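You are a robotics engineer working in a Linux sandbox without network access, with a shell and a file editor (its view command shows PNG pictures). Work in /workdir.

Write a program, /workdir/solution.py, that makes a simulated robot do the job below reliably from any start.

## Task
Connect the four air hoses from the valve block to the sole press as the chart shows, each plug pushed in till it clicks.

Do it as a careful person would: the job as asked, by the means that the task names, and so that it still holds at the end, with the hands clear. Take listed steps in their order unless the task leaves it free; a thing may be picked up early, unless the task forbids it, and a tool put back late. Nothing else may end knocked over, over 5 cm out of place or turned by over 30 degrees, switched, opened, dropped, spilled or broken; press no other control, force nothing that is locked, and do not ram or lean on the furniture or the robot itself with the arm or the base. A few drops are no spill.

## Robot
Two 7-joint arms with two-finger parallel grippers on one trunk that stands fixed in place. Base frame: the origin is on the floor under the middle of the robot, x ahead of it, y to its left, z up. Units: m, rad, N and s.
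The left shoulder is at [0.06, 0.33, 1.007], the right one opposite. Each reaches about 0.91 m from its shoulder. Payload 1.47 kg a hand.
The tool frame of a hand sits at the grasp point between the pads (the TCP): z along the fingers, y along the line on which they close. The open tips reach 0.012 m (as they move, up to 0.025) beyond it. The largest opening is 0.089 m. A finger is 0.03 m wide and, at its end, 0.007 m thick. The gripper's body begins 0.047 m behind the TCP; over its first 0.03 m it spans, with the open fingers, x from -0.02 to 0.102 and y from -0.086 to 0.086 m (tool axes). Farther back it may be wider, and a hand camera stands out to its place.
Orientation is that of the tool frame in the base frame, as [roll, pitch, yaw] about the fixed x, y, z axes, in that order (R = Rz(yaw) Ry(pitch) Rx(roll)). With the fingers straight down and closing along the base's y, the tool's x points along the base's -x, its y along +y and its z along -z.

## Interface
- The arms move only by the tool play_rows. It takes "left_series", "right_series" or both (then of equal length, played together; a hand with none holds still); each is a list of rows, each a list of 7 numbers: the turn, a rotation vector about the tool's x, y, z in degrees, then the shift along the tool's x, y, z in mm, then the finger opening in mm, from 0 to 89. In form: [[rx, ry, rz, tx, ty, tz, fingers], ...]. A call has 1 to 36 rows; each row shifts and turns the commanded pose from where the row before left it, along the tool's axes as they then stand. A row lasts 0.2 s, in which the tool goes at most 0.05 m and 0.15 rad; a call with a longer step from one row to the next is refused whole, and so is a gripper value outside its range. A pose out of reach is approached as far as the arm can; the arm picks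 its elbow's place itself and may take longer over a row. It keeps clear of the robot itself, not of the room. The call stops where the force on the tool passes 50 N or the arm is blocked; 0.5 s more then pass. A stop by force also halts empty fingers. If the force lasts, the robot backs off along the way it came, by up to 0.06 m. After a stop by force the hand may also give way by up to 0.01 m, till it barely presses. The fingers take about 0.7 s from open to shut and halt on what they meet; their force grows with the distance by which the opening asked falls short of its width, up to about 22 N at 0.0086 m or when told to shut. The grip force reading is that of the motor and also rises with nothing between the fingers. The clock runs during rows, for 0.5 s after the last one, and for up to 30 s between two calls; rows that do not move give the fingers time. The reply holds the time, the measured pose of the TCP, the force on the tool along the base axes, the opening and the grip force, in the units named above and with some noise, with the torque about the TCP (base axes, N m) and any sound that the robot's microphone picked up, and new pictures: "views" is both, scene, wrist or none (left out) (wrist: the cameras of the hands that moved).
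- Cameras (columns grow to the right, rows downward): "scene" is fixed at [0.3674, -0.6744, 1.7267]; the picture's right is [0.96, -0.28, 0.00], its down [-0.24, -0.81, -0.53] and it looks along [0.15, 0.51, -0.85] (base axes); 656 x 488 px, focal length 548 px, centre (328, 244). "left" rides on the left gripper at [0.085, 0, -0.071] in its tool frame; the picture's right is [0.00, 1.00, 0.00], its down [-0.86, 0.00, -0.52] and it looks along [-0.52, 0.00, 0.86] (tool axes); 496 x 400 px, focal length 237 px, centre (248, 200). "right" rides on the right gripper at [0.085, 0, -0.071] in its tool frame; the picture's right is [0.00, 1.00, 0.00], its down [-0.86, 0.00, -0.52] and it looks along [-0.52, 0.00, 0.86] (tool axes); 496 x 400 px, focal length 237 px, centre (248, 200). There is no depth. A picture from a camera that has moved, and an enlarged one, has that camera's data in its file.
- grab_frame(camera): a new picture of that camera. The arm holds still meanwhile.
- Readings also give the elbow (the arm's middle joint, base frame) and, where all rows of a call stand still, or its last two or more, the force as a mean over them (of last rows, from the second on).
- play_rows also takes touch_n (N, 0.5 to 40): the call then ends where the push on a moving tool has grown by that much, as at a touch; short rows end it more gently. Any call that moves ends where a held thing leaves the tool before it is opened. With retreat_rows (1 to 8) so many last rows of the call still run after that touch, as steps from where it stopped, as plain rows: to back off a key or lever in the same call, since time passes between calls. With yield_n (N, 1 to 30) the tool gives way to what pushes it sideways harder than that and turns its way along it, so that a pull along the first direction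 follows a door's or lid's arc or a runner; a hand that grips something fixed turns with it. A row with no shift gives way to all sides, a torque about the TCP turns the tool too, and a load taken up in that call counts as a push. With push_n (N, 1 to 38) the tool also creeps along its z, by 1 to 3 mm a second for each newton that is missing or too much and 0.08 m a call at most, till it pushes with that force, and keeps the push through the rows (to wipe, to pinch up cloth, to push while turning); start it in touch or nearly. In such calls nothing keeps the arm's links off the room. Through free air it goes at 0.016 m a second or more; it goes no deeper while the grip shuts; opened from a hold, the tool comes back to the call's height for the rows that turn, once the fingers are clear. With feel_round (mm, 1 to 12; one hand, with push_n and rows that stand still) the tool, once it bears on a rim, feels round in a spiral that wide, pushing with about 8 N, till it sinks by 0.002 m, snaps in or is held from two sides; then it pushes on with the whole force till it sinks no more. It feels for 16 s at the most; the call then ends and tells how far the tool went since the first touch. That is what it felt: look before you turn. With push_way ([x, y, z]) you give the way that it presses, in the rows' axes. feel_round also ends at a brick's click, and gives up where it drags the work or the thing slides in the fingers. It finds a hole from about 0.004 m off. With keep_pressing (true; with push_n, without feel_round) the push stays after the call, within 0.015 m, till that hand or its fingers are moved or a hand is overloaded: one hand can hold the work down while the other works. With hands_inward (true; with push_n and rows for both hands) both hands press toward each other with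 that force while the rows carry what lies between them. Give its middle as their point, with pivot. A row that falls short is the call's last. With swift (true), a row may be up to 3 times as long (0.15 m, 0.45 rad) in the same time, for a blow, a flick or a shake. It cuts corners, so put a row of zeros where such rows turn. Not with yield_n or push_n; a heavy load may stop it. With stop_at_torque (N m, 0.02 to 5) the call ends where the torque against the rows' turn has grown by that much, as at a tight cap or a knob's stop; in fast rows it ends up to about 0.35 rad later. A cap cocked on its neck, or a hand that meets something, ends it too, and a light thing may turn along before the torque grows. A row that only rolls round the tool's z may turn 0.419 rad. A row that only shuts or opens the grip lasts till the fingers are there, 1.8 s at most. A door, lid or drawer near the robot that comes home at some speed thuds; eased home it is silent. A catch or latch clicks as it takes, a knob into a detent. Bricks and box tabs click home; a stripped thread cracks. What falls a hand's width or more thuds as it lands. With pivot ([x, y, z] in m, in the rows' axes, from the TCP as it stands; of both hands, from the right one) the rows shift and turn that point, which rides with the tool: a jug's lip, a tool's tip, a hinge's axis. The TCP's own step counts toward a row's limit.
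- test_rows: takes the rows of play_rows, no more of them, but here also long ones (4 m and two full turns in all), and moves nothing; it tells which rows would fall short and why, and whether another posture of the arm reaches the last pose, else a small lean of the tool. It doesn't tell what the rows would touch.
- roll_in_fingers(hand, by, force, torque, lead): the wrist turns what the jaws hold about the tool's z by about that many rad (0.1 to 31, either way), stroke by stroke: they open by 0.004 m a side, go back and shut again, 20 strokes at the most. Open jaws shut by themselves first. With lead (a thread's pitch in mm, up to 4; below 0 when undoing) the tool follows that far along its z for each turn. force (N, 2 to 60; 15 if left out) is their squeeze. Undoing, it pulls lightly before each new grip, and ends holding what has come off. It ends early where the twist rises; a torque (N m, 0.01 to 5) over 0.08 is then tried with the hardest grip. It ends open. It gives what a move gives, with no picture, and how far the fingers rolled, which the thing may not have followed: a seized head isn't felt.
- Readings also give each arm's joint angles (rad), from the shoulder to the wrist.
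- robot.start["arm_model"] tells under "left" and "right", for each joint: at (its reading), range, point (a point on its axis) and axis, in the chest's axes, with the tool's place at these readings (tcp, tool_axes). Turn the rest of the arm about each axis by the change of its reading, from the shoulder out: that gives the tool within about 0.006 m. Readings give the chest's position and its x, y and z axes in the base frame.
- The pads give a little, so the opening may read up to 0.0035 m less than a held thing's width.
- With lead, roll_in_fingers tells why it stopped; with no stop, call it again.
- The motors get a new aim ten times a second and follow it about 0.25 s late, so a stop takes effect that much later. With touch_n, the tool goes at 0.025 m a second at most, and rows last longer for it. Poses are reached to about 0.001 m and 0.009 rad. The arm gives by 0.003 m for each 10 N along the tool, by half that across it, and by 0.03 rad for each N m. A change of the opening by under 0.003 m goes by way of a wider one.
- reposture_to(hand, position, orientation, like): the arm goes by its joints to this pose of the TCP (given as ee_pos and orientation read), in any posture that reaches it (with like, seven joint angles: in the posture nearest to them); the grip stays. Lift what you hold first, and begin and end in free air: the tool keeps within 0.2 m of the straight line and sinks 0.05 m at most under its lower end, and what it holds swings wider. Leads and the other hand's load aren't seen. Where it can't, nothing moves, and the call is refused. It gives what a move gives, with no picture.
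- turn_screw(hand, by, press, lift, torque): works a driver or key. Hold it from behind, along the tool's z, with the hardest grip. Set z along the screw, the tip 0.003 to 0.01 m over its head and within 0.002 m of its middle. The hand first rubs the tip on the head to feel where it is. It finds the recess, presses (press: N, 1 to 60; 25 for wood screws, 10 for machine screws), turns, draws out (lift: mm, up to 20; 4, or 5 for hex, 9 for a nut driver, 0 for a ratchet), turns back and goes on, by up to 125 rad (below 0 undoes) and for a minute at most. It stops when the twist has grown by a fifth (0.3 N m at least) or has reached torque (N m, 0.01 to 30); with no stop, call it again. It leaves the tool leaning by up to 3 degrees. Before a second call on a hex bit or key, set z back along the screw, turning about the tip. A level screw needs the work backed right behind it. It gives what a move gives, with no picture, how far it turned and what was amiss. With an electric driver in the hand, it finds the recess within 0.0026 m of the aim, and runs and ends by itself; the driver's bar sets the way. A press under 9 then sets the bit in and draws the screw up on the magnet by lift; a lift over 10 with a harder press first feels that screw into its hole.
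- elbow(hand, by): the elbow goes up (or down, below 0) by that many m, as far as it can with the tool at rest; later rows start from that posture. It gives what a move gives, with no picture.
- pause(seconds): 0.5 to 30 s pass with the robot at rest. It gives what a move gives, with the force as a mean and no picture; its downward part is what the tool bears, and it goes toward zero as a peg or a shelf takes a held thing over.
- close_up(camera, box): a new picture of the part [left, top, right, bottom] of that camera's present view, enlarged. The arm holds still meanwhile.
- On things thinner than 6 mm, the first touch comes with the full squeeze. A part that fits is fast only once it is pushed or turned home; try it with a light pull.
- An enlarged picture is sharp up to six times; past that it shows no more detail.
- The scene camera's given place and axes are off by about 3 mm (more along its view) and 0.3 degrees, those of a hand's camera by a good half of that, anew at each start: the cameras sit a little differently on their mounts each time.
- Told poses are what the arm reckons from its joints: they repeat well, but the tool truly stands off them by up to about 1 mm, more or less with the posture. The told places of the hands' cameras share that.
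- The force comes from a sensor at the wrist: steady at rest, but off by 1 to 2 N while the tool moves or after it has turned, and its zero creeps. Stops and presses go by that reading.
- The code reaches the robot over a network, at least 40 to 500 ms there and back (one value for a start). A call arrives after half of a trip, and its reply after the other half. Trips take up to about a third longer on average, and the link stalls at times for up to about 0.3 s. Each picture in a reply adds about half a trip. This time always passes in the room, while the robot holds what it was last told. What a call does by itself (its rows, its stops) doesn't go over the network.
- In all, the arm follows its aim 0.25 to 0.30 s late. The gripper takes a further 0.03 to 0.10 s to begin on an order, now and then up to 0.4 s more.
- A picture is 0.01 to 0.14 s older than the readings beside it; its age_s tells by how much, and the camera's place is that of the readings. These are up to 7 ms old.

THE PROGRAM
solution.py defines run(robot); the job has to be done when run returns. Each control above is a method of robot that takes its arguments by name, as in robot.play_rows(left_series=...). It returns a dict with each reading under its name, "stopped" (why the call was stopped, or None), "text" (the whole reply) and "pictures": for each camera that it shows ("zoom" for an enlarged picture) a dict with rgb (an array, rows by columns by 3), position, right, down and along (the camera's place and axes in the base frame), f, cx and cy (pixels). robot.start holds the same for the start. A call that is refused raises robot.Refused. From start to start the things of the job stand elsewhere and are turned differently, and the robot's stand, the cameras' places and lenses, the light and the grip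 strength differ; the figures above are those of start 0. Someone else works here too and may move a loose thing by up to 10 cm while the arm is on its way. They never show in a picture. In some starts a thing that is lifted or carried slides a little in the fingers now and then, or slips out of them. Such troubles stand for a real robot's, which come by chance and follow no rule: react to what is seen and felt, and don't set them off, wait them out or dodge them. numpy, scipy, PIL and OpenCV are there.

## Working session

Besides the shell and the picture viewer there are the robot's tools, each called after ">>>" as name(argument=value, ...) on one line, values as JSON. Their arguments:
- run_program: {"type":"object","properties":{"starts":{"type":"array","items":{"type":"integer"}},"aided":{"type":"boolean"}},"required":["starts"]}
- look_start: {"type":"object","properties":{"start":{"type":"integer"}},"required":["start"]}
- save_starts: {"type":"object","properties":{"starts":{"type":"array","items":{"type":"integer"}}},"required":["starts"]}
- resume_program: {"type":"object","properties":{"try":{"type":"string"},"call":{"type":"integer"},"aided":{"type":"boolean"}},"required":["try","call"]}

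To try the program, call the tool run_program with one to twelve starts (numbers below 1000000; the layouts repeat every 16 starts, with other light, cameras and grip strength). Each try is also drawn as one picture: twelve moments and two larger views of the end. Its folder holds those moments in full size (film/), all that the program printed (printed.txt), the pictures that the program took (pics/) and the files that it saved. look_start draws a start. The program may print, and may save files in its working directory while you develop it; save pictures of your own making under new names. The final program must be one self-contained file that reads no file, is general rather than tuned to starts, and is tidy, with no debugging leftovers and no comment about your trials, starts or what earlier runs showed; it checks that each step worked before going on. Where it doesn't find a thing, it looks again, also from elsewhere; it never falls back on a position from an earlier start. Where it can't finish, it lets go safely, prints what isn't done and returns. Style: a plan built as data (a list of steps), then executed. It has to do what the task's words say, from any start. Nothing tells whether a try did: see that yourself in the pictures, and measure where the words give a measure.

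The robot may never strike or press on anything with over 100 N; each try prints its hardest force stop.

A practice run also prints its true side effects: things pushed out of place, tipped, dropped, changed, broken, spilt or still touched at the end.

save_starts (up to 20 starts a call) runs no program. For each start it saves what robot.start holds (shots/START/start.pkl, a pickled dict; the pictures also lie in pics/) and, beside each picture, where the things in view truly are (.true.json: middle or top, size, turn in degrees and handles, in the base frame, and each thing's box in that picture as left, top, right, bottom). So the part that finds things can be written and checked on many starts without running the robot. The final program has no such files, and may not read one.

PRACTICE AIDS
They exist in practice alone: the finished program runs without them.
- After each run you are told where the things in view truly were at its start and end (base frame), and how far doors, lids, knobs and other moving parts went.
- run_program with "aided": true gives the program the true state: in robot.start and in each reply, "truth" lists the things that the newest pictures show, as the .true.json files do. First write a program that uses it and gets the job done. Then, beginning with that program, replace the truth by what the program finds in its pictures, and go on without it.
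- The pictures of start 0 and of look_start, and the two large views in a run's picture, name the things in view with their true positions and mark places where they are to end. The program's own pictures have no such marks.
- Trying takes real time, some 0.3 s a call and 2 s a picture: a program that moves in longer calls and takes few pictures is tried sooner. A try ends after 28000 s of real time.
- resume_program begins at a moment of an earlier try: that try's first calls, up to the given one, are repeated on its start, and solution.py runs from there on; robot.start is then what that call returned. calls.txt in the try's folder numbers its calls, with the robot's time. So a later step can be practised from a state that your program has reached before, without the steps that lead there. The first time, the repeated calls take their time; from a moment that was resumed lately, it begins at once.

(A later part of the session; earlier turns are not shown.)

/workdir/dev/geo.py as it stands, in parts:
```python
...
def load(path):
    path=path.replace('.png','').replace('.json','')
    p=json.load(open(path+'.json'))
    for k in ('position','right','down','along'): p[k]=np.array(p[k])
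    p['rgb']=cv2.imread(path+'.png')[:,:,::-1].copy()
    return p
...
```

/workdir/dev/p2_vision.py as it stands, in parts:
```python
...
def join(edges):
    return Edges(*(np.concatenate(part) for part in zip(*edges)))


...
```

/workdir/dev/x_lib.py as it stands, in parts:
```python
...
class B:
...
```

View /tmp/m.png

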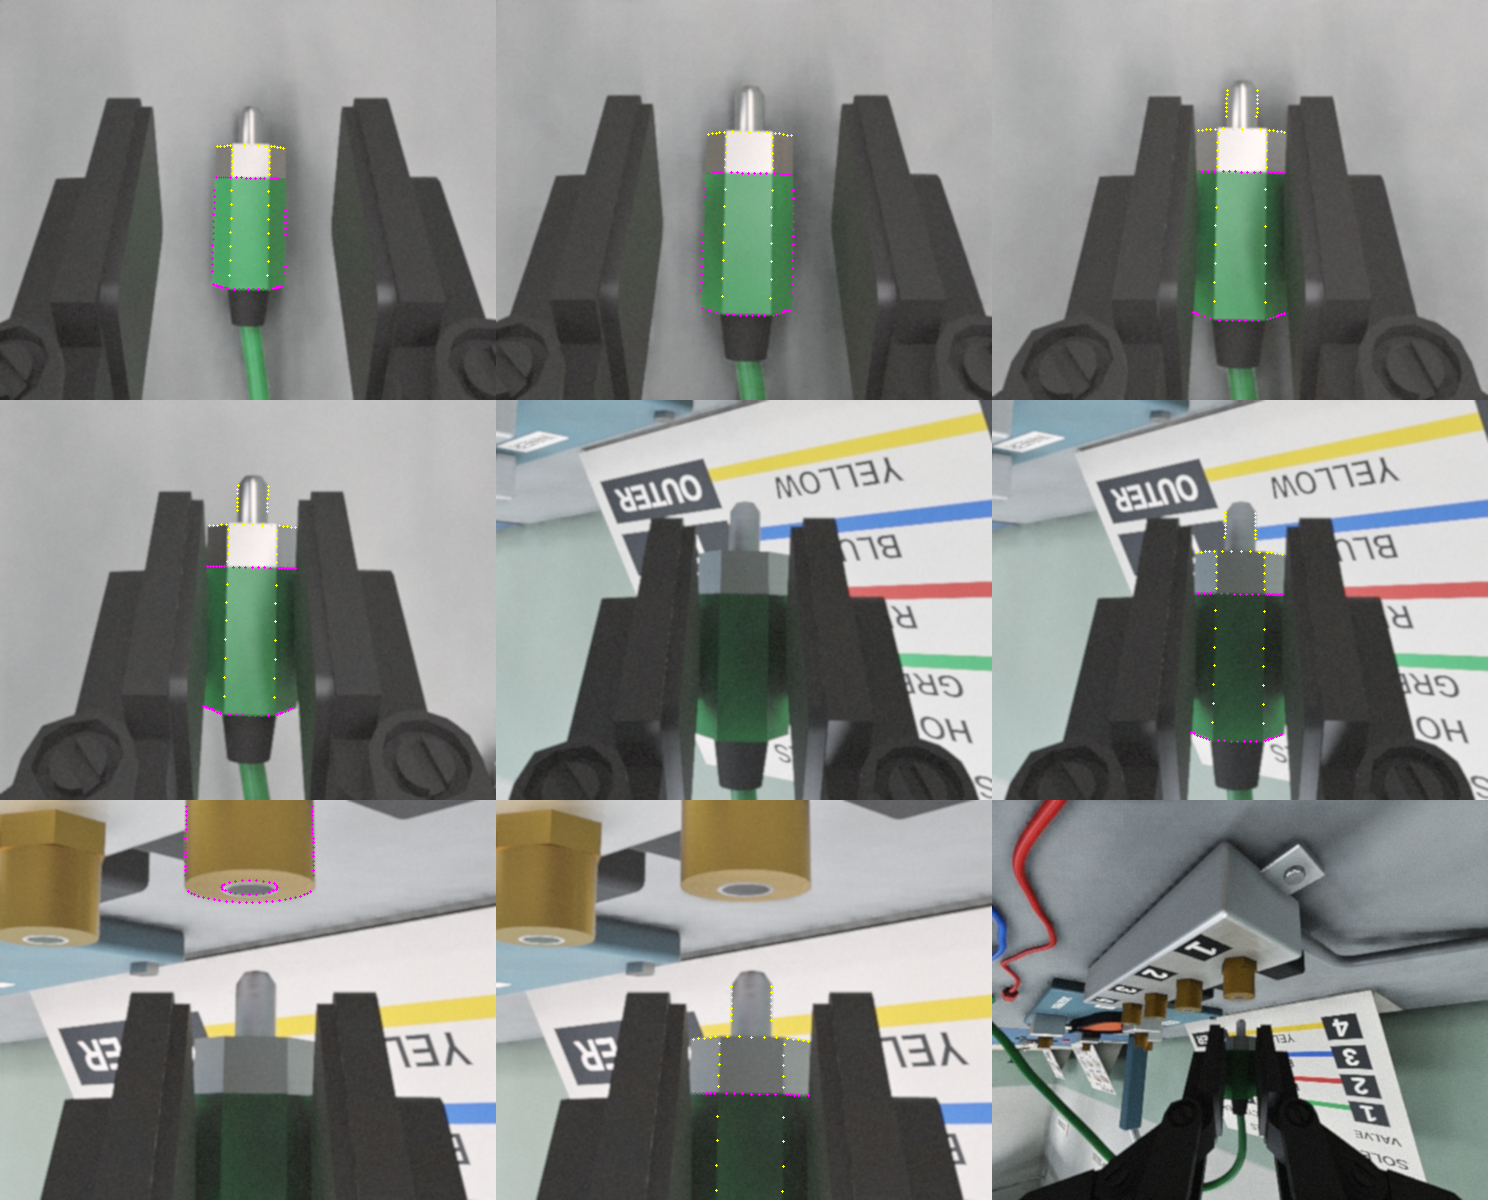

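```bash
cd /workdir; cat > dev/layouts.py <<'E'
import json,numpy as np
VAL={0:(.654,.164),1:(.654,.114),2:(.554,.264),3:(.654,.314),4:(.604,.214),5:(.554,.314),6:(.654,.214),7:(.604,.214),8:(.654,.164),9:(.604,.214),10:(.654,.114),11:(.654,.264),12:(.604,.264),13:(.604,.314),14:(.604,.114),15:(.604,.164)}
def layout(s):
    T={}
    for c in('scene','left','right'):
        t=json.load(open(f'/workdir/shots/{s}/pics/000_{c}.true.json'));t=t if isinstance(t,list) else t['things']
        for x in t: T[(x['name'],tuple(x['centre']))]=x
    out={}
    for col in('green','red','blue','yellow'):
        h=[x for x in T.values() if x['name']==col+' air hose'][0];E=np.array(h['corners'])
        ps=[]
        for x in T.values():
            if x['name']==col+' hose plug':
                c=np.array(x['centre']);e=E[:2][np.argmin(np.linalg.norm(E[:2]-c,axis=1))];a=c-e;a/=np.linalg.norm(a);ps.append((c-.0045*a,a))
        out[col]=(sorted(ps,key=lambda p:-p[0][1]),h)
    return out
if __name__=='__main__':
    print(layout(0)['green'][1])
    for s in range(16):
        L=layout(s);v=np.array(VAL[s]);p=v+(.056,-.354);row=[]
        for col,vy,pp in(('yellow',-.075,(-.09,0)),('blue',-.025,(0,-.143)),('red',.025,(0,.173)),('green',.075,(.09,0))):
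            (A,_),(B,_)=L[col][0];A=A[:2];B=B[:2];d=np.linalg.norm(A-B);V=v+(0,vy);P=p+pp;n=np.linalg.norm
            row.append('%s AV%4d BP%4d AP%4d BV%4d'%(col[0],*[100*(x-d) for x in(n(B-V),n(A-P),n(B-P),n(A-V))]))
        print('%2d'%s,' | '.join(row))
E
python dev/layouts.py; python - <<'E'
import cv2,numpy as np
ims=[]
for s in range(16):
    im=cv2.imread(f'/workdir/shots/{s}/pics/000_scene.png')[20:488,150:540].copy();cv2.putText(im,str(s),(5,25),0,1,(0,255,255),2);ims.append(im)
cv2.imwrite('/tmp/m.png',np.vstack([np.hstack(ims[i:i+4]) for i in range(0,16,4)]))
E
```

```text
{'name': 'green air hose', 'centre': [0.513, 0.108, 0.743], 'corners': [[0.552, -0.129, 0.747], [0.472, 0.342, 0.747], [0.472, 0.342, 0.747], [0.552, -0.129, 0.747]], 'top_z': 0.747, 'box': [286, 171, 495, 208]}
 0 y AV  16 BP -24 AP -11 BV -19 | b AV -11 BP   6 AP -32 BV -38 | r AV  -9 BP  -4 AP -22 BV -24 | g AV -11 BP  12 AP -25 BV -29
 1 y AV   6 BP -14 AP -20 BV -25 | b AV   1 BP  -4 AP -31 BV -41 | r AV  -6 BP  -5 AP -20 BV -25 | g AV   5 BP   1 AP -16 BV -32
 2 y AV  21 BP -26 AP  -6 BV -15 | b AV   3 BP  -7 AP -31 BV -43 | r AV -11 BP  -2 AP -23 BV -23 | g AV  -4 BP   7 AP -15 BV -35
 3 y AV   1 BP -13 AP -25 BV -33 | b AV  -8 BP   3 AP -33 BV -39 | r AV -13 BP   0 AP -23 BV -21 | g AV  -3 BP  24 AP   2 BV -16
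 4 y AV  19 BP -31 AP  -8 BV -20 | b AV  -7 BP   2 AP -37 BV -39 | r AV -17 BP   3 AP -24 BV -17 | g AV -11 BP  10 AP -28 BV -32
 5 y AV   4 BP -16 AP -22 BV -33 | b AV -12 BP   7 AP -35 BV -37 | r AV  -8 BP  -4 AP -20 BV -24 | g AV  -5 BP  10 AP -15 BV -31
 6 y AV  19 BP -27 AP  -8 BV -17 | b AV  -1 BP  -2 AP -33 BV -42 | r AV -18 BP   3 AP -24 BV -18 | g AV   6 BP   1 AP -13 BV -31
 7 y AV  23 BP -16 AP  -4 BV  -1 | b AV  -1 BP  -3 AP -34 BV -42 | r AV  -2 BP  -9 AP -14 BV -28 | g AV  -5 BP   3 AP -15 BV -41
 8 y AV  12 BP -21 AP -15 BV -24 | b AV   1 BP  -5 AP -34 BV -41 | r AV -10 BP  -2 AP -22 BV -23 | g AV   2 BP   3 AP -17 BV -30
 9 y AV  15 BP -24 AP -12 BV -19 | b AV   5 BP  -6 AP -30 BV -37 | r AV  -9 BP  -3 AP -21 BV -23 | g AV  -6 BP  11 AP -14 BV -31
10 y AV   9 BP -19 AP -17 BV -24 | b AV   4 BP -10 AP -38 BV -39 | r AV -10 BP  -4 AP -23 BV -25 | g AV  -3 BP   3 AP -27 BV -35
11 y AV  18 BP -25 AP  -9 BV -17 | b AV   4 BP  -8 AP -30 BV -42 | r AV  -8 BP  -2 AP -20 BV -22 | g AV   0 BP  -4 AP -26 BV -44
12 y AV  12 BP -20 AP -15 BV -23 | b AV   2 BP  -5 AP -31 BV -41 | r AV -19 BP   3 AP -23 BV -17 | g AV  10 BP  -6 AP  -9 BV -36
13 y AV  19 BP -26 AP  -8 BV -15 | b AV  -6 BP   1 AP -37 BV -39 | r AV -16 BP   4 AP -24 BV -15 | g AV   7 BP  -6 AP -23 BV -37
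14 y AV   3 BP -14 AP -23 BV -31 | b AV   0 BP  -7 AP -41 BV -47 | r AV  -9 BP  -3 AP -21 BV -24 | g AV  -4 BP   7 AP -16 BV -35
15 y AV  11 BP -20 AP -15 BV -24 | b AV   0 BP  -6 AP -40 BV -41 | r AV  -5 BP  -6 AP -19 BV -25 | g AV   0 BP   5 AP -16 BV -32
```

View /tmp/m.png

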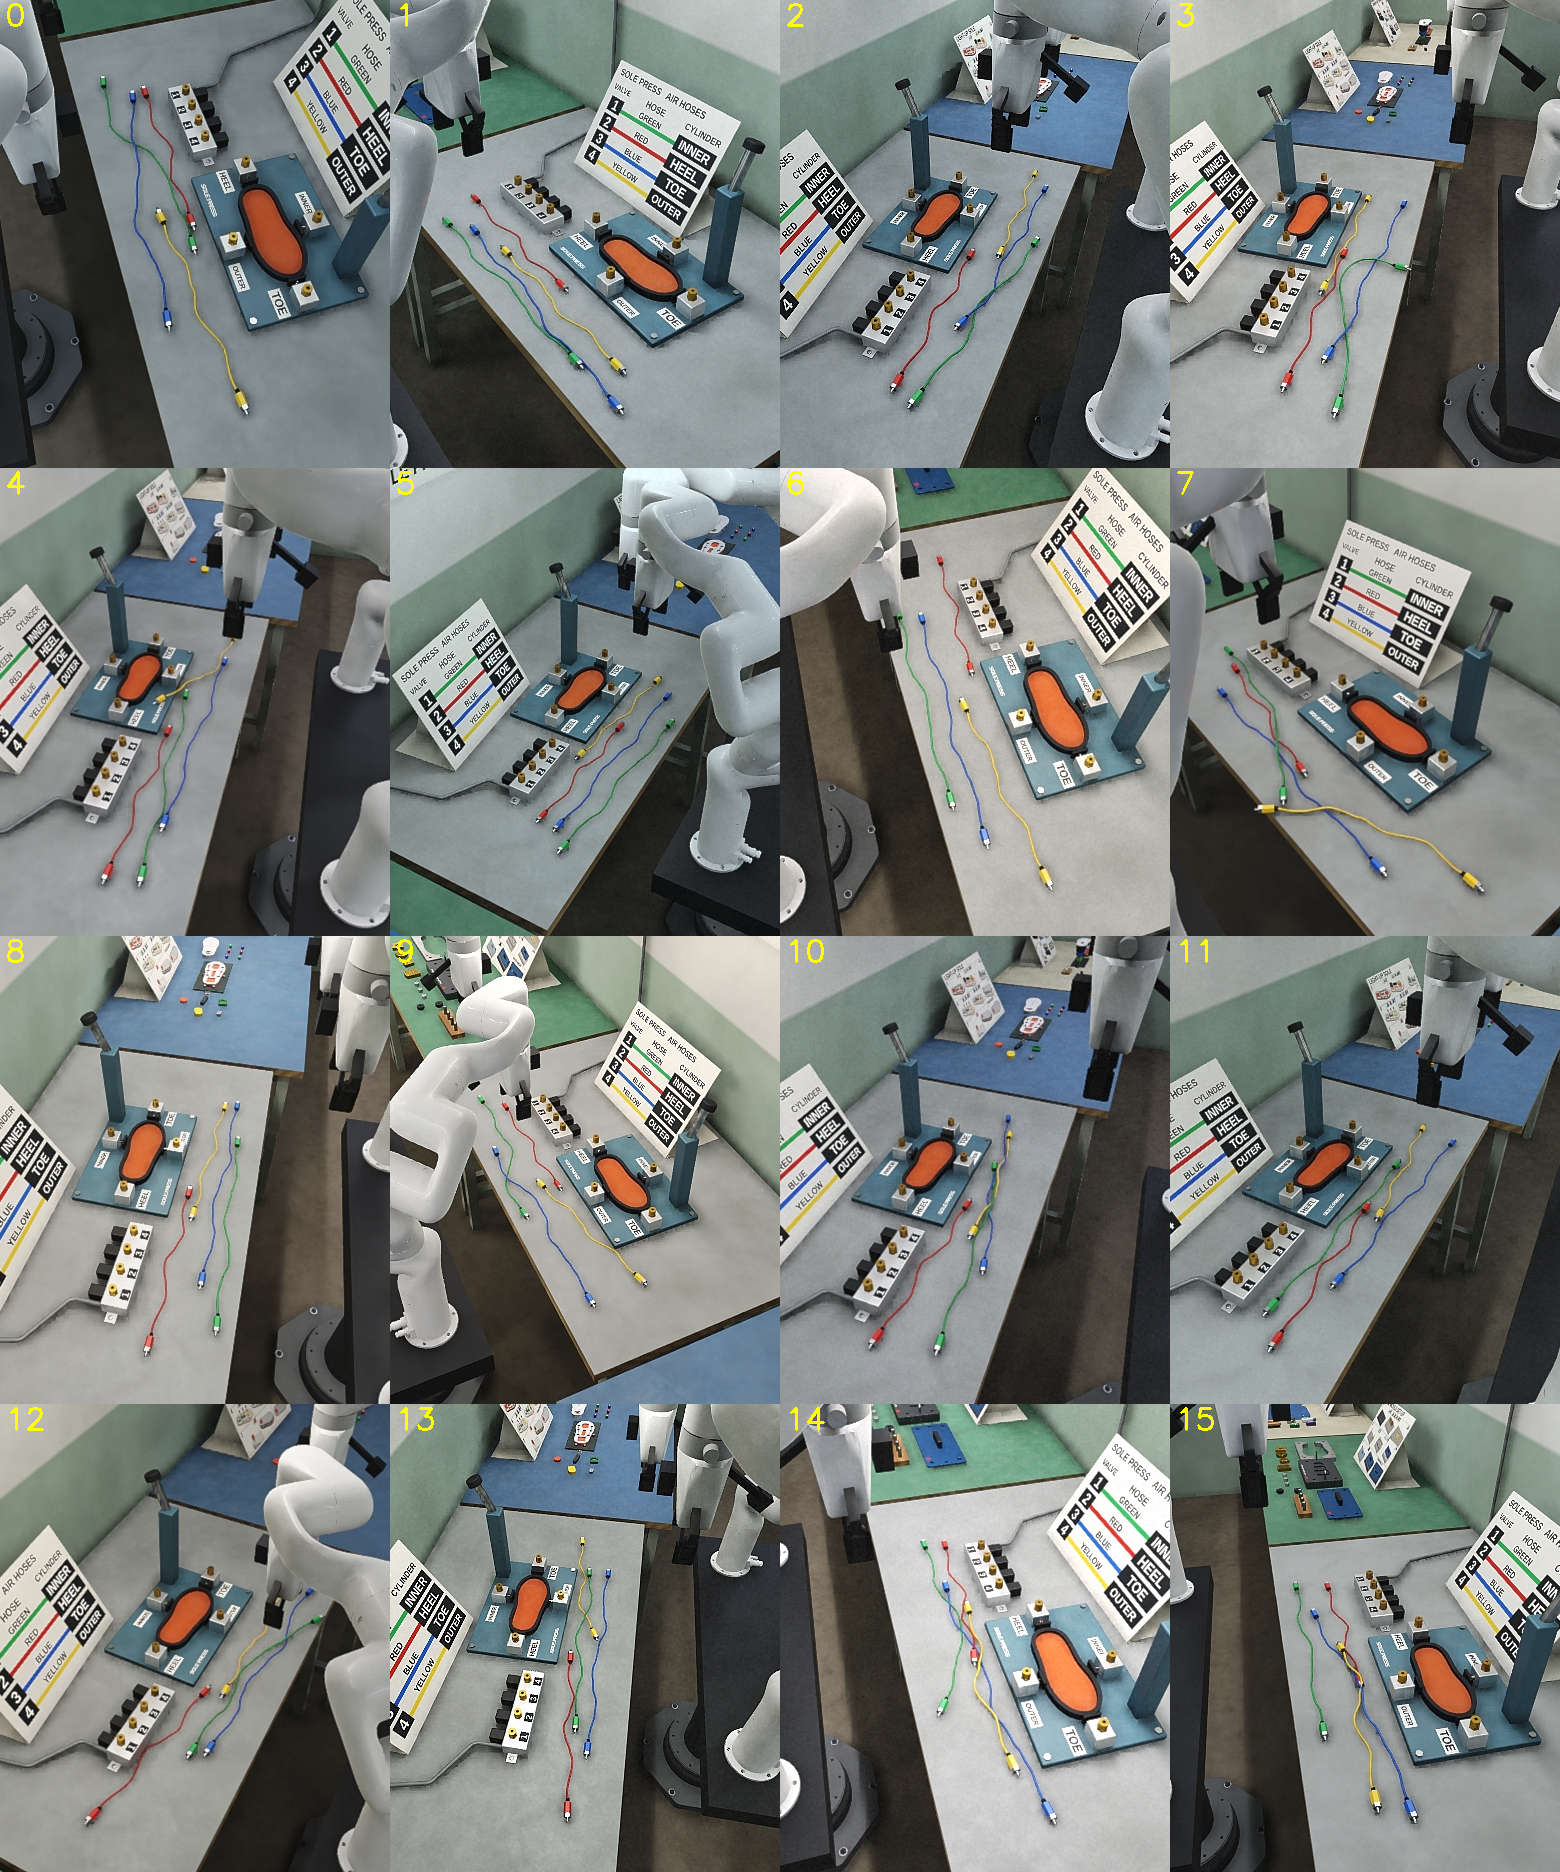

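```bash
cd /workdir; for r in 005 007; do echo == $r; cut -c1-330 runs/${r}_start0/printed.txt | head -60; done; tail -25 runs/007_start0/calls.txt | cut -c1-200; python - <<'E'
import pickle,numpy as np
s=pickle.load(open('/workdir/shots/0/start.pkl','rb'));print(s['arm_model']['left']);print([k for k in s])
E
```

```text
== 005
 left 35.0 [0.6396, 0.2537, 0.8344] F [-0.5, 0.8, 0.3] w 0.0161 21.9 q [-0.204, 0.396, 0.276, 2.103, 1.463, 0.41, 1.054] None {}
 left 35.8 [0.6398, 0.2537, 0.8332] F [-0.2, 0.7, 0.4] w 0.0161 22.2 q [-0.204, 0.398, 0.276, 2.101, 1.464, 0.41, 1.049] None {}
 left 36.7 [0.6395, 0.2538, 0.832] F [-0.2, 0.7, 0.3] w 0.0161 21.7 q [-0.206, 0.401, 0.276, 2.101, 1.468, 0.41, 1.045] None {}
 left 37.5 [0.6398, 0.2538, 0.8311] F [0.0, 0.5, 0.4] w 0.0161 21.4 q [-0.206, 0.403, 0.276, 2.1, 1.471, 0.408, 1.042] None {}
 left 38.4 [0.6397, 0.2539, 0.8298] F [-0.1, 1.0, -0.1] w 0.0161 21.6 q [-0.206, 0.407, 0.276, 2.1, 1.475, 0.408, 1.037] None {}
 left 39.2 [0.64, 0.2536, 0.8291] F [-0.5, 0.9, 0.4] w 0.0161 21.8 q [-0.206, 0.408, 0.278, 2.098, 1.477, 0.407, 1.033] None {}
 left 40.1 [0.6394, 0.2538, 0.8282] F [-1.4, 0.9, 1.3] w 0.0161 22.0 q [-0.206, 0.41, 0.278, 2.098, 1.478, 0.408, 1.03] None {}
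 left 40.9 [0.6394, 0.2538, 0.8278] F [-0.9, 0.9, 1.7] w 0.0161 21.8 q [-0.206, 0.412, 0.278, 2.098, 1.484, 0.407, 1.025] None {}
 left 41.8 [0.6395, 0.2537, 0.8273] F [-0.8, 0.9, 2.6] w 0.0161 21.9 q [-0.208, 0.414, 0.278, 2.098, 1.487, 0.407, 1.021] None {}
 left 42.6 [0.6395, 0.2536, 0.8263] F [-0.8, 0.9, 3.8] w 0.0161 22.0 q [-0.208, 0.415, 0.279, 2.096, 1.492, 0.407, 1.016] None {}
 left 43.6 [0.6397, 0.2536, 0.826] F [-0.7, 0.8, 4.8] w 0.0161 22.3 q [-0.206, 0.417, 0.278, 2.094, 1.477, 0.408, 1.03] None {}
 left 44.5 [0.6397, 0.2536, 0.8254] F [-2.1, 1.0, 5.3] w 0.0161 21.8 q [-0.206, 0.419, 0.278, 2.094, 1.482, 0.408, 1.025] None {}
 left 45.3 [0.6397, 0.2536, 0.8251] F [-2.2, 0.7, 6.2] w 0.0161 21.9 q [-0.206, 0.419, 0.278, 2.094, 1.484, 0.408, 1.023] None {}
 left 46.2 [0.6396, 0.2538, 0.8246] F [-2.9, 0.8, 7.6] w 0.0161 21.4 q [-0.208, 0.421, 0.278, 2.094, 1.485, 0.408, 1.019] None {}
 left 47.0 [0.6396, 0.2539, 0.8245] F [-3.0, 0.9, 8.0] w 0.0161 21.9 q [-0.208, 0.421, 0.278, 2.094, 1.487, 0.408, 1.019] None {}
 left 47.9 [0.6396, 0.2539, 0.8241] F [-3.9, 1.0, 8.9] w 0.0161 21.9 q [-0.208, 0.422, 0.278, 2.093, 1.491, 0.41, 1.016] None {}
 left 48.7 [0.6396, 0.2534, 0.8236] F [-4.5, 1.0, 10.5] w 0.0161 22.1 q [-0.209, 0.424, 0.278, 2.093, 1.494, 0.41, 1.009] None {}
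 left 49.6 [0.6398, 0.2533, 0.8235] F [-4.7, 1.2, 11.2] w 0.0161 21.8 q [-0.209, 0.424, 0.279, 2.093, 1.496, 0.41, 1.009] None {}
 left 50.5 [0.6397, 0.2533, 0.8233] F [-3.8, 0.8, 11.7] w 0.0161 21.5 q [-0.211, 0.426, 0.279, 2.093, 1.503, 0.41, 0.998] None {}
clock: 50.5
left_ee_pos: [0.6397, 0.2533, 0.8233]
left_orientation: [-3.141, 0.792, 2.355]
left_ft_force: [-3.8, 0.8, 11.7]
left_torque: [-0.21, -0.08, -0.02]
left_grip_width: 0.0161
left_grip_force: 21.5
left_joint angles: [-0.211, 0.426, 0.279, 2.093, 1.503, 0.41, 0.998]
left_elbow: [0.226, 0.3511, 1.253]
right_ee_pos: [0.5063, 0.0911, 0.8759]
right_orientation: [0.122, -1.543, -2.477]
right_ft_force: [0.2, 0.2, -0.1]
right_torque: [-0.02, -0.01, 0.02]
right_grip_width: 0.0887
right_grip_force: 0.0
right_joint angles: [0.274, 0.527, 0.442, 2.332, 3.007, 1.248, 2.967]
right_elbow: [0.2351, -0.2571, 1.2359]
left joints allow a turn about the tool's z of: [4.014, -2.094]
chest position: [-0.0002, -0.0001, 1.0069]
chest axes: [[1.0, 0.0, 0.0003], [0.0, 1.0, 0.0001], [-0.0003, -0.0001, 1.0]]
[([0.562, 0.085, 0.798], None, [[0.661, 0.236, 0.857], [0.657, 0.238, 0.836]]), ([0.655, 0.239, 0.815], 4, [0, 0]), ([0.533, -0.151, 0.747], 90, [0, 0])]
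 left 51.8 [0.6397, 0.2533, 0.8233] F [-2.8, 1.0, 10.3] w 0.0161 22.1 q [-0.209, 0.426, 0.279, 2.093, 1.501, 0.41, 1.0] None {}
 left 52.7 [0.6397, 0.2533, 0.8233] F [-1.8, 0.5, 8.7] w 0.0161 22.1 q [-0.209, 0.424, 0.279, 2.093, 1.499, 0.408, 1.004] None {}
 left 53.5 [0.6398, 0.2533, 0.8233] F [-1.0, 0.6, 7.0] w 0.0161 21.8 q [-0.208, 0.424, 0.279, 2.093, 1.497, 0.408, 1.007] None {}
 left 54.4 [0.6398, 0.2532, 0.8233] F [-0.3, 0.5, 5.3] w 0.0161 21.9 q [-0.208, 0.424, 0.279, 2.093, 1.496, 0.407, 1.009] None {}
[([0.562, 0.085, 0.798], None, [[0.661, 0.236, 0.857], [0.657, 0.238, 0.836]]), ([0.655, 0.239, 0.815], 4, [0, 0]), ([0.533, -0.151, 0.747], 90, [0, 0])]
 left 55.6 [0.6397, 0.2532, 0.8233] F [-1.2, 0.6, 6.9] w 0.0161 22.2 q [-0.208, 0.424, 0.279, 2.093, 1.497, 0.407, 1.007] None {}
 left 56.5 [0.6397, 0.2533, 0.8233] F [-2.1, 0.9, 8.6] w 0.0161 22.3 q [-0.209, 0.424, 0.279, 2.093, 1.499, 0.408, 1.004] None {}
 left 57.3 [0.6397, 0.2533, 0.8232] F [-2.9, 0.9, 10.4] w 0.0161 22.2 q [-0.209, 0.426, 0.279, 2.093, 1.501, 0.408, 1.0] None {}
 left 58.2 [0.6397, 0.2533, 0.8232] F [-3.6, 1.1, 11.6] w 0.0161 21.7 q [-0.211, 0.426, 0.279, 2.093, 1.504, 0.41, 0.998] None {}
grip left 59.6 [0.6396, 0.2534, 0.8233] F [-0.4, 0.7, 0.4] w 0.0276 0.1 q [-0.211, 0.424, 0.279, 2.094, 1.506, 0.41, 0.995] None {}
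go err [-0.2202  0.5437 -6.3008] [ 0.0034  0.0094 -0.0003] left 60.9 [0.6093, 0.2839, 0.8594] F [-0.4, 0.7, 0.4] w 0.0276 0.1 q [-0.258, 0.253, 0.241, 2.22, 1.401, 0.497, 1.086] None {}
[([0.562, 0.085, 0.798], None, [[0.661, 0.236, 0.857], [0.657, 0.238, 0.836]]), ([0.655, 0.239, 0.815], 4, [0, 0]), ([0.533, -0.151, 0.747], 90, [0, 0])]
== 007
[-0. -0. -1.][3.14, 0.786, 2.356][-0.06, 0.0, 0.0] left 35.6 [0.6395, 0.2537, 0.8345] F [-0.2, 0.7, 0.2] w 0.0161 21.5 q [-0.204, 0.394, 0.276, 2.103, 1.461, 0.41, 1.054] None {}
[ 0.   0.  -1.5][3.14, 0.786, 2.356][-0.02, 0.03, 0.01] left 37.0 [0.6398, 0.254, 0.832] F [-0.1, 0.5, 0.4] w 0.0161 22.0 q [-0.206, 0.401, 0.276, 2.101, 1.468, 0.41, 1.045] None {}
[ 0.03 -0.07 -1.5 ][3.14, 0.786, 2.356][-0.08, 0.0, 0.0] left 38.5 [0.6397, 0.2538, 0.8311] F [-0.4, 1.1, 0.4] w 0.0161 21.9 q [-0.206, 0.403, 0.276, 2.1, 1.471, 0.408, 1.04] None {}
[-0.07  0.14 -1.5 ][3.14, 0.786, 2.356][-0.05, 0.01, 0.01] left 39.9 [0.6396, 0.2537, 0.8296] F [-0.3, 0.9, 0.5] w 0.0161 22.0 q [-0.206, 0.407, 0.278, 2.1, 1.475, 0.408, 1.035] None {}
[-0.03  0.07 -1.5 ][3.142, 0.786, 2.356][-0.09, -0.01, -0.01] left 41.4 [0.6389, 0.2538, 0.8286] F [-1.7, 0.9, 0.2] w 0.0161 21.9 q [-0.206, 0.408, 0.278, 2.1, 1.477, 0.408, 1.033] None {}
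[([0.561, 0.085, 0.799], None, [[0.659, 0.237, 0.862], [0.655, 0.238, 0.841]]), ([0.655, 0.239, 0.82], 3, [0, 0]), ([0.533, -0.151, 0.747], 90, [0, 0])]
[-0.52  0.07 -1.5 ][3.141, 0.787, 2.356][-0.14, -0.04, -0.03] left 43.0 [0.639, 0.2536, 0.8274] F [-0.9, 0.9, 2.4] w 0.0161 22.4 q [-0.208, 0.412, 0.278, 2.1, 1.487, 0.408, 1.021] None {}
[-0.74  0.07 -1.5 ][-3.141, 0.789, 2.358][-0.12, -0.08, 0.0] left 44.5 [0.6391, 0.2539, 0.8266] F [1.2, 0.2, 3.7] w 0.0161 22.4 q [-0.208, 0.414, 0.279, 2.1, 1.492, 0.407, 1.018] None {}
[-0.01 -0.17 -1.5 ][-3.141, 0.789, 2.358][-0.15, -0.12, 0.01] left 46.0 [0.639, 0.2537, 0.8259] F [0.4, 0.3, 4.4] w 0.0161 22.2 q [-0.208, 0.415, 0.279, 2.098, 1.494, 0.407, 1.014] None {}
[-0.29 -0.14 -1.5 ][-3.141, 0.791, 2.356][-0.16, -0.08, -0.01] left 47.4 [0.6388, 0.2539, 0.825] F [-0.2, 0.4, 5.8] w 0.0161 22.1 q [-0.209, 0.417, 0.279, 2.098, 1.499, 0.408, 1.007] None {}
[([0.561, 0.085, 0.798], None, [[0.659, 0.237, 0.859], [0.655, 0.238, 0.838]]), ([0.655, 0.239, 0.816], 2, [0, 0]), ([0.533, -0.151, 0.747], 90, [0, 0])]
[-0.5 -0.1 -1.5][3.136, 0.793, 2.354][-0.15, -0.15, 0.02] left 49.0 [0.6387, 0.2539, 0.8249] F [1.6, 0.8, 6.1] w 0.0161 21.9 q [-0.209, 0.417, 0.281, 2.098, 1.51, 0.405, 0.997] None {}
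[ 0.13  0.04 -1.5 ][3.138, 0.793, 2.354][-0.21, -0.08, -0.04] left 50.5 [0.6388, 0.2539, 0.824] F [-1.6, 0.8, 8.9] w 0.0161 22.0 q [-0.211, 0.421, 0.281, 2.096, 1.506, 0.408, 0.997] None {}
[-0.99  0.04 -1.5 ][3.137, 0.794, 2.354][-0.2, -0.15, 0.0] left 51.9 [0.6386, 0.2538, 0.8239] F [-0.1, 1.0, 9.1] w 0.0161 21.7 q [-0.211, 0.421, 0.283, 2.098, 1.517, 0.407, 0.986] None {}
[-0.46  0.11 -1.5 ][3.133, 0.798, 2.351][-0.24, -0.22, 0.01] left 53.4 [0.6388, 0.2538, 0.8232] F [0.5, 0.8, 10.8] w 0.0161 22.1 q [-0.213, 0.422, 0.284, 2.098, 1.529, 0.407, 0.972] None {}
[([0.56, 0.085, 0.798], None, [[0.658, 0.237, 0.857], [0.655, 0.238, 0.836]]), ([0.654, 0.239, 0.815], 2, [0, 0]), ([0.533, -0.151, 0.747], 90, [0, 0])]
[-0.26  0.04 -1.5 ][3.133, 0.799, 2.351][-0.25, -0.19, 0.0] left 55.0 [0.6387, 0.2538, 0.8227] F [0.0, 0.8, 12.5] w 0.0161 22.2 q [-0.215, 0.424, 0.284, 2.098, 1.534, 0.407, 0.967] None {}
[-0.43  0.04 -1.5 ][3.133, 0.798, 2.353][-0.23, -0.21, 0.02] left 56.5 [0.6386, 0.2539, 0.8195] F [1.5, 0.9, 9.2] w 0.0161 21.7 q [-0.213, 0.431, 0.284, 2.094, 1.539, 0.403, 0.96] None {'heard': 'snap'}
[ 0.09  0.07 -1.5 ][3.133, 0.799, 2.353][-0.27, -0.23, 0.02] left 57.9 [0.6386, 0.2539, 0.8191] F [0.5, 0.9, 11.0] w 0.0161 21.4 q [-0.215, 0.433, 0.284, 2.094, 1.543, 0.405, 0.955] None {}
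[-0.26  0.07 -1.5 ][3.131, 0.803, 2.351][-0.29, -0.29, 0.04] left 59.4 [0.6385, 0.254, 0.819] F [1.3, 0.5, 12.3] w 0.0161 21.9 q [-0.216, 0.433, 0.286, 2.096, 1.552, 0.407, 0.942] None {}
[([0.559, 0.086, 0.796], None, [[0.658, 0.237, 0.853], [0.655, 0.239, 0.832]]), ([0.654, 0.239, 0.81], 2, [0, 0]), ([0.533, -0.151, 0.747], 90, [0, 0])]
[ 0.02 -0.07 -1.5 ][3.133, 0.803, 2.349][-0.31, -0.24, 0.0] left 61.0 [0.6385, 0.2541, 0.819] F [-1.7, 1.0, 15.1] w 0.0161 22.2 q [-0.218, 0.435, 0.286, 2.094, 1.55, 0.408, 0.944] None {}
[-1.02  0.11 -1.5 ][3.129, 0.806, 2.348][-0.39, -0.32, -0.01] left 62.5 [0.6384, 0.2542, 0.8188] F [-1.3, 0.8, 17.0] w 0.0161 22.2 q [-0.22, 0.435, 0.288, 2.096, 1.56, 0.41, 0.93] None {}
[-0.88  0.04 -1.5 ][3.128, 0.808, 2.347][-0.41, -0.32, 0.0] left 63.9 [0.6382, 0.2543, 0.8186] F [0.5, 1.3, 17.8] w 0.0161 22.2 q [-0.222, 0.435, 0.288, 2.096, 1.571, 0.408, 0.922] None {}
[-0.26  0.21 -1.5 ][3.126, 0.81, 2.347][-0.41, -0.3, 0.01] left 65.4 [0.6382, 0.2545, 0.8185] F [-0.1, 1.1, 19.8] w 0.0161 21.5 q [-0.222, 0.435, 0.288, 2.096, 1.573, 0.41, 0.918] None {}
[([0.559, 0.086, 0.796], None, [[0.657, 0.239, 0.853], [0.654, 0.24, 0.832]]), ([0.654, 0.24, 0.81], 0, [0, 0]), ([0.533, -0.151, 0.747], 90, [0, 0])]
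[-0.46  0.14 -1.5 ][3.124, 0.811, 2.346][-0.36, -0.29, 0.04] left 67.0 [0.6382, 0.2546, 0.8165] F [1.7, 0.5, 20.0] w 0.0161 21.6 q [-0.223, 0.44, 0.29, 2.096, 1.583, 0.41, 0.906] None {}
[ 0.16 -0.07 -1.5 ][3.126, 0.811, 2.346][-0.39, -0.29, 0.02] left 68.7 [0.6383, 0.2546, 0.8152] F [-0.6, 1.0, 20.9] w 0.0161 21.6 q [-0.223, 0.443, 0.29, 2.093, 1.583, 0.41, 0.904] None {}
[-0.64  0.11 -1.5 ][3.124, 0.813, 2.346][-0.4, -0.29, 0.01] left 70.2 [0.6383, 0.2546, 0.8151] F [0.1, 0.7, 22.9] w 0.0161 21.7 q [-0.225, 0.443, 0.29, 2.094, 1.59, 0.41, 0.895] None {}
[-0.4  0.  -1.5][3.124, 0.815, 2.344][-0.42, -0.31, 0.0] left 71.7 [0.6383, 0.2546, 0.815] F [-0.7, 0.8, 24.5] w 0.0161 21.9 q [-0.225, 0.445, 0.29, 2.094, 1.593, 0.412, 0.892] None {}
[([0.559, 0.086, 0.796], None, [[0.657, 0.239, 0.853], [0.654, 0.24, 0.832]]), ([0.654, 0.24, 0.81], 0, [0, 0]), ([0.533, -0.151, 0.747], 90, [0, 0])]
[-0.68  0.04 -1.5 ][3.122, 0.818, 2.343][-0.48, -0.38, 0.02] left 73.3 [0.6383, 0.2546, 0.8149] F [0.6, 0.5, 24.9] w 0.0161 21.8 q [-0.227, 0.445, 0.291, 2.094, 1.6, 0.414, 0.883] None {}
[-0.22 -0.07 -1.5 ][3.122, 0.813, 2.344][-0.43, -0.26, -0.02] left 74.8 [0.6376, 0.2553, 0.8109] F [2.5, 1.6, 21.6] w 0.0161 22.1 q [-0.225, 0.452, 0.29, 2.093, 1.607, 0.407, 0.876] None {}
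[ 0.44  0.32 -1.5 ][3.121, 0.815, 2.344][-0.38, -0.27, 0.06] left 76.2 [0.6375, 0.2553, 0.8109] F [1.5, 0.2, 23.6] w 0.0161 21.9 q [-0.225, 0.454, 0.291, 2.093, 1.609, 0.408, 0.873] None {}
[ 0.09 -0.17 -1.5 ][3.121, 0.815, 2.344][-0.43, -0.25, 0.03] left 77.7 [0.6375, 0.2553, 0.8108] F [-2.1, 1.8, 27.8] w 0.0161 21.5 q [-0.227, 0.454, 0.291, 2.093, 1.613, 0.408, 0.869] None {}
[([0.559, 0.086, 0.796], None, [[0.656, 0.24, 0.848], [0.654, 0.24, 0.832]]), ([0.654, 0.24, 0.81], 0, [0, 0]), ([0.533, -0.151, 0.747], 90, [0, 0])]
[-1.16  0.38 -1.5 ][3.121, 0.819, 2.342][-0.46, -0.28, -0.01] left 79.3 [0.6375, 0.2553, 0.8108] F [-0.8, 1.7, 28.5] w 0.0161 21.6 q [-0.227, 0.454, 0.291, 2.093, 1.618, 0.41, 0.862] None {}
clock: 79.3
left_ee_pos: [0.6375, 0.2553, 0.8108]
left_orientation: [3.121, 0.819, 2.342]
left_ft_force: [-0.8, 1.7, 28.5]
left_mean force: [-0.88, 1.51, 28.5]
left_torque: [-0.46, -0.28, -0.01]
left_grip_width: 0.0161
left_grip_force: 21.6
left_joint angles: [-0.227, 0.454, 0.291, 2.093, 1.618, 0.41, 0.862]
left_elbow: [0.2329, 0.3539, 1.2479]
right_ee_pos: [0.506, 0.091, 0.876]
right_orientation: [0.124, -1.543, -2.48]
right_ft_force: [0.8, 0.0, 0.2]
right_mean force: [0.57, -0.14, 0.14]
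right_torque: [-0.06, 0.02, 0.1]
right_grip_width: 0.0887
right_grip_force: 0.1
right_joint angles: [0.274, 0.527, 0.442, 2.332, 3.007, 1.248, 2.967]
right_elbow: [0.2351, -0.2571, 1.2359]
left joints allow a turn about the tool's z of: [3.84, -2.094]
chest position: [-0.0004, -0.0002, 1.007]
chest axes: [[1.0, 0.0, 0.0006], [0.0, 1.0, 0.0002], [-0.0006, -0.0002, 1.0]]
[([0.559, 0.086, 0.796], None, [[0.656, 0.24, 0.848], [0.654, 0.24, 0.832]]), ([0.654, 0.24, 0.81], 0, [0, 0]), ([0.533, -0.151, 0.747], 90, [0, 0])]
53 59.5 s grab_frame
54 61.0 s play_rows
55 62.5 s play_rows
56 63.9 s play_rows
57 65.4 s play_rows
58 65.5 s grab_frame
59 67.0 s play_rows
60 68.7 s play_rows
61 70.2 s play_rows
62 71.7 s play_rows
63 71.8 s grab_frame
64 73.3 s play_rows
65 74.8 s play_rows
66 76.2 s play_rows
67 77.7 s play_rows
68 77.8 s grab_frame
69 79.3 s play_rows
70 79.5 s close_up
71 79.6 s grab_frame
72 79.8 s close_up
73 81.3 s play_rows
74 82.6 s play_rows
75 82.7 s close_up
76 82.9 s grab_frame
77 83.0 s close_up
{'at': [0.83182, -0.22183, -0.16616, 1.6715, -0.03613, 1.68913, -2.47784], 'range': [[-3.05433, 3.05433], [-2.02458, 2.05949], [-3.05433, 3.05433], [-0.05236, 3.15905], [-3.05433, 3.05433], [-1.65806, 3.10669], [-3.05433, 3.05433]], 'point': [[0.06, 0.33, 0.0], [0.06, 0.33, 0.0], [0.0166, 0.3776, 0.2858], [0.057, 0.3461, 0.2972], [0.3192, 0.144, 0.4144], [0.3192, 0.144, 0.4144], [0.3789, 0.0971, 0.3174]], 'axis': [[0.0, 0.0, -1.0], [0.7391, 0.6736, 0.0], [0.1481, -0.1626, -0.9755], [0.6203, 0.7835, -0.0364], [-0.7812, 0.613, -0.1177], [0.6174, 0.7867, -0.0006], [0.0007, 0.0002, 1.0]], 'slides': [False, False, False, False, False, False, False], 'tcp': [0.3788, 0.0971, 0.1676], 'tool_axes': [[-1.0, 0.0016, 0.0007], [0.0016, 1.0, -0.0002], [-0.0007, -0.0002, -1.0]]}
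['stopped', 'text', 'clock', 'left_ee_pos', 'left_orientation', 'left_ft_force', 'left_torque', 'left_grip_width', 'left_grip_force', 'left_joint angles', 'left_elbow', 'right_ee_pos', 'right_orientation', 'right_ft_force', 'right_torque', 'right_grip_width', 'right_grip_force', 'right_joint angles', 'right_elbow', 'chest position', 'chest axes', 'pictures', 'arm_model']
```

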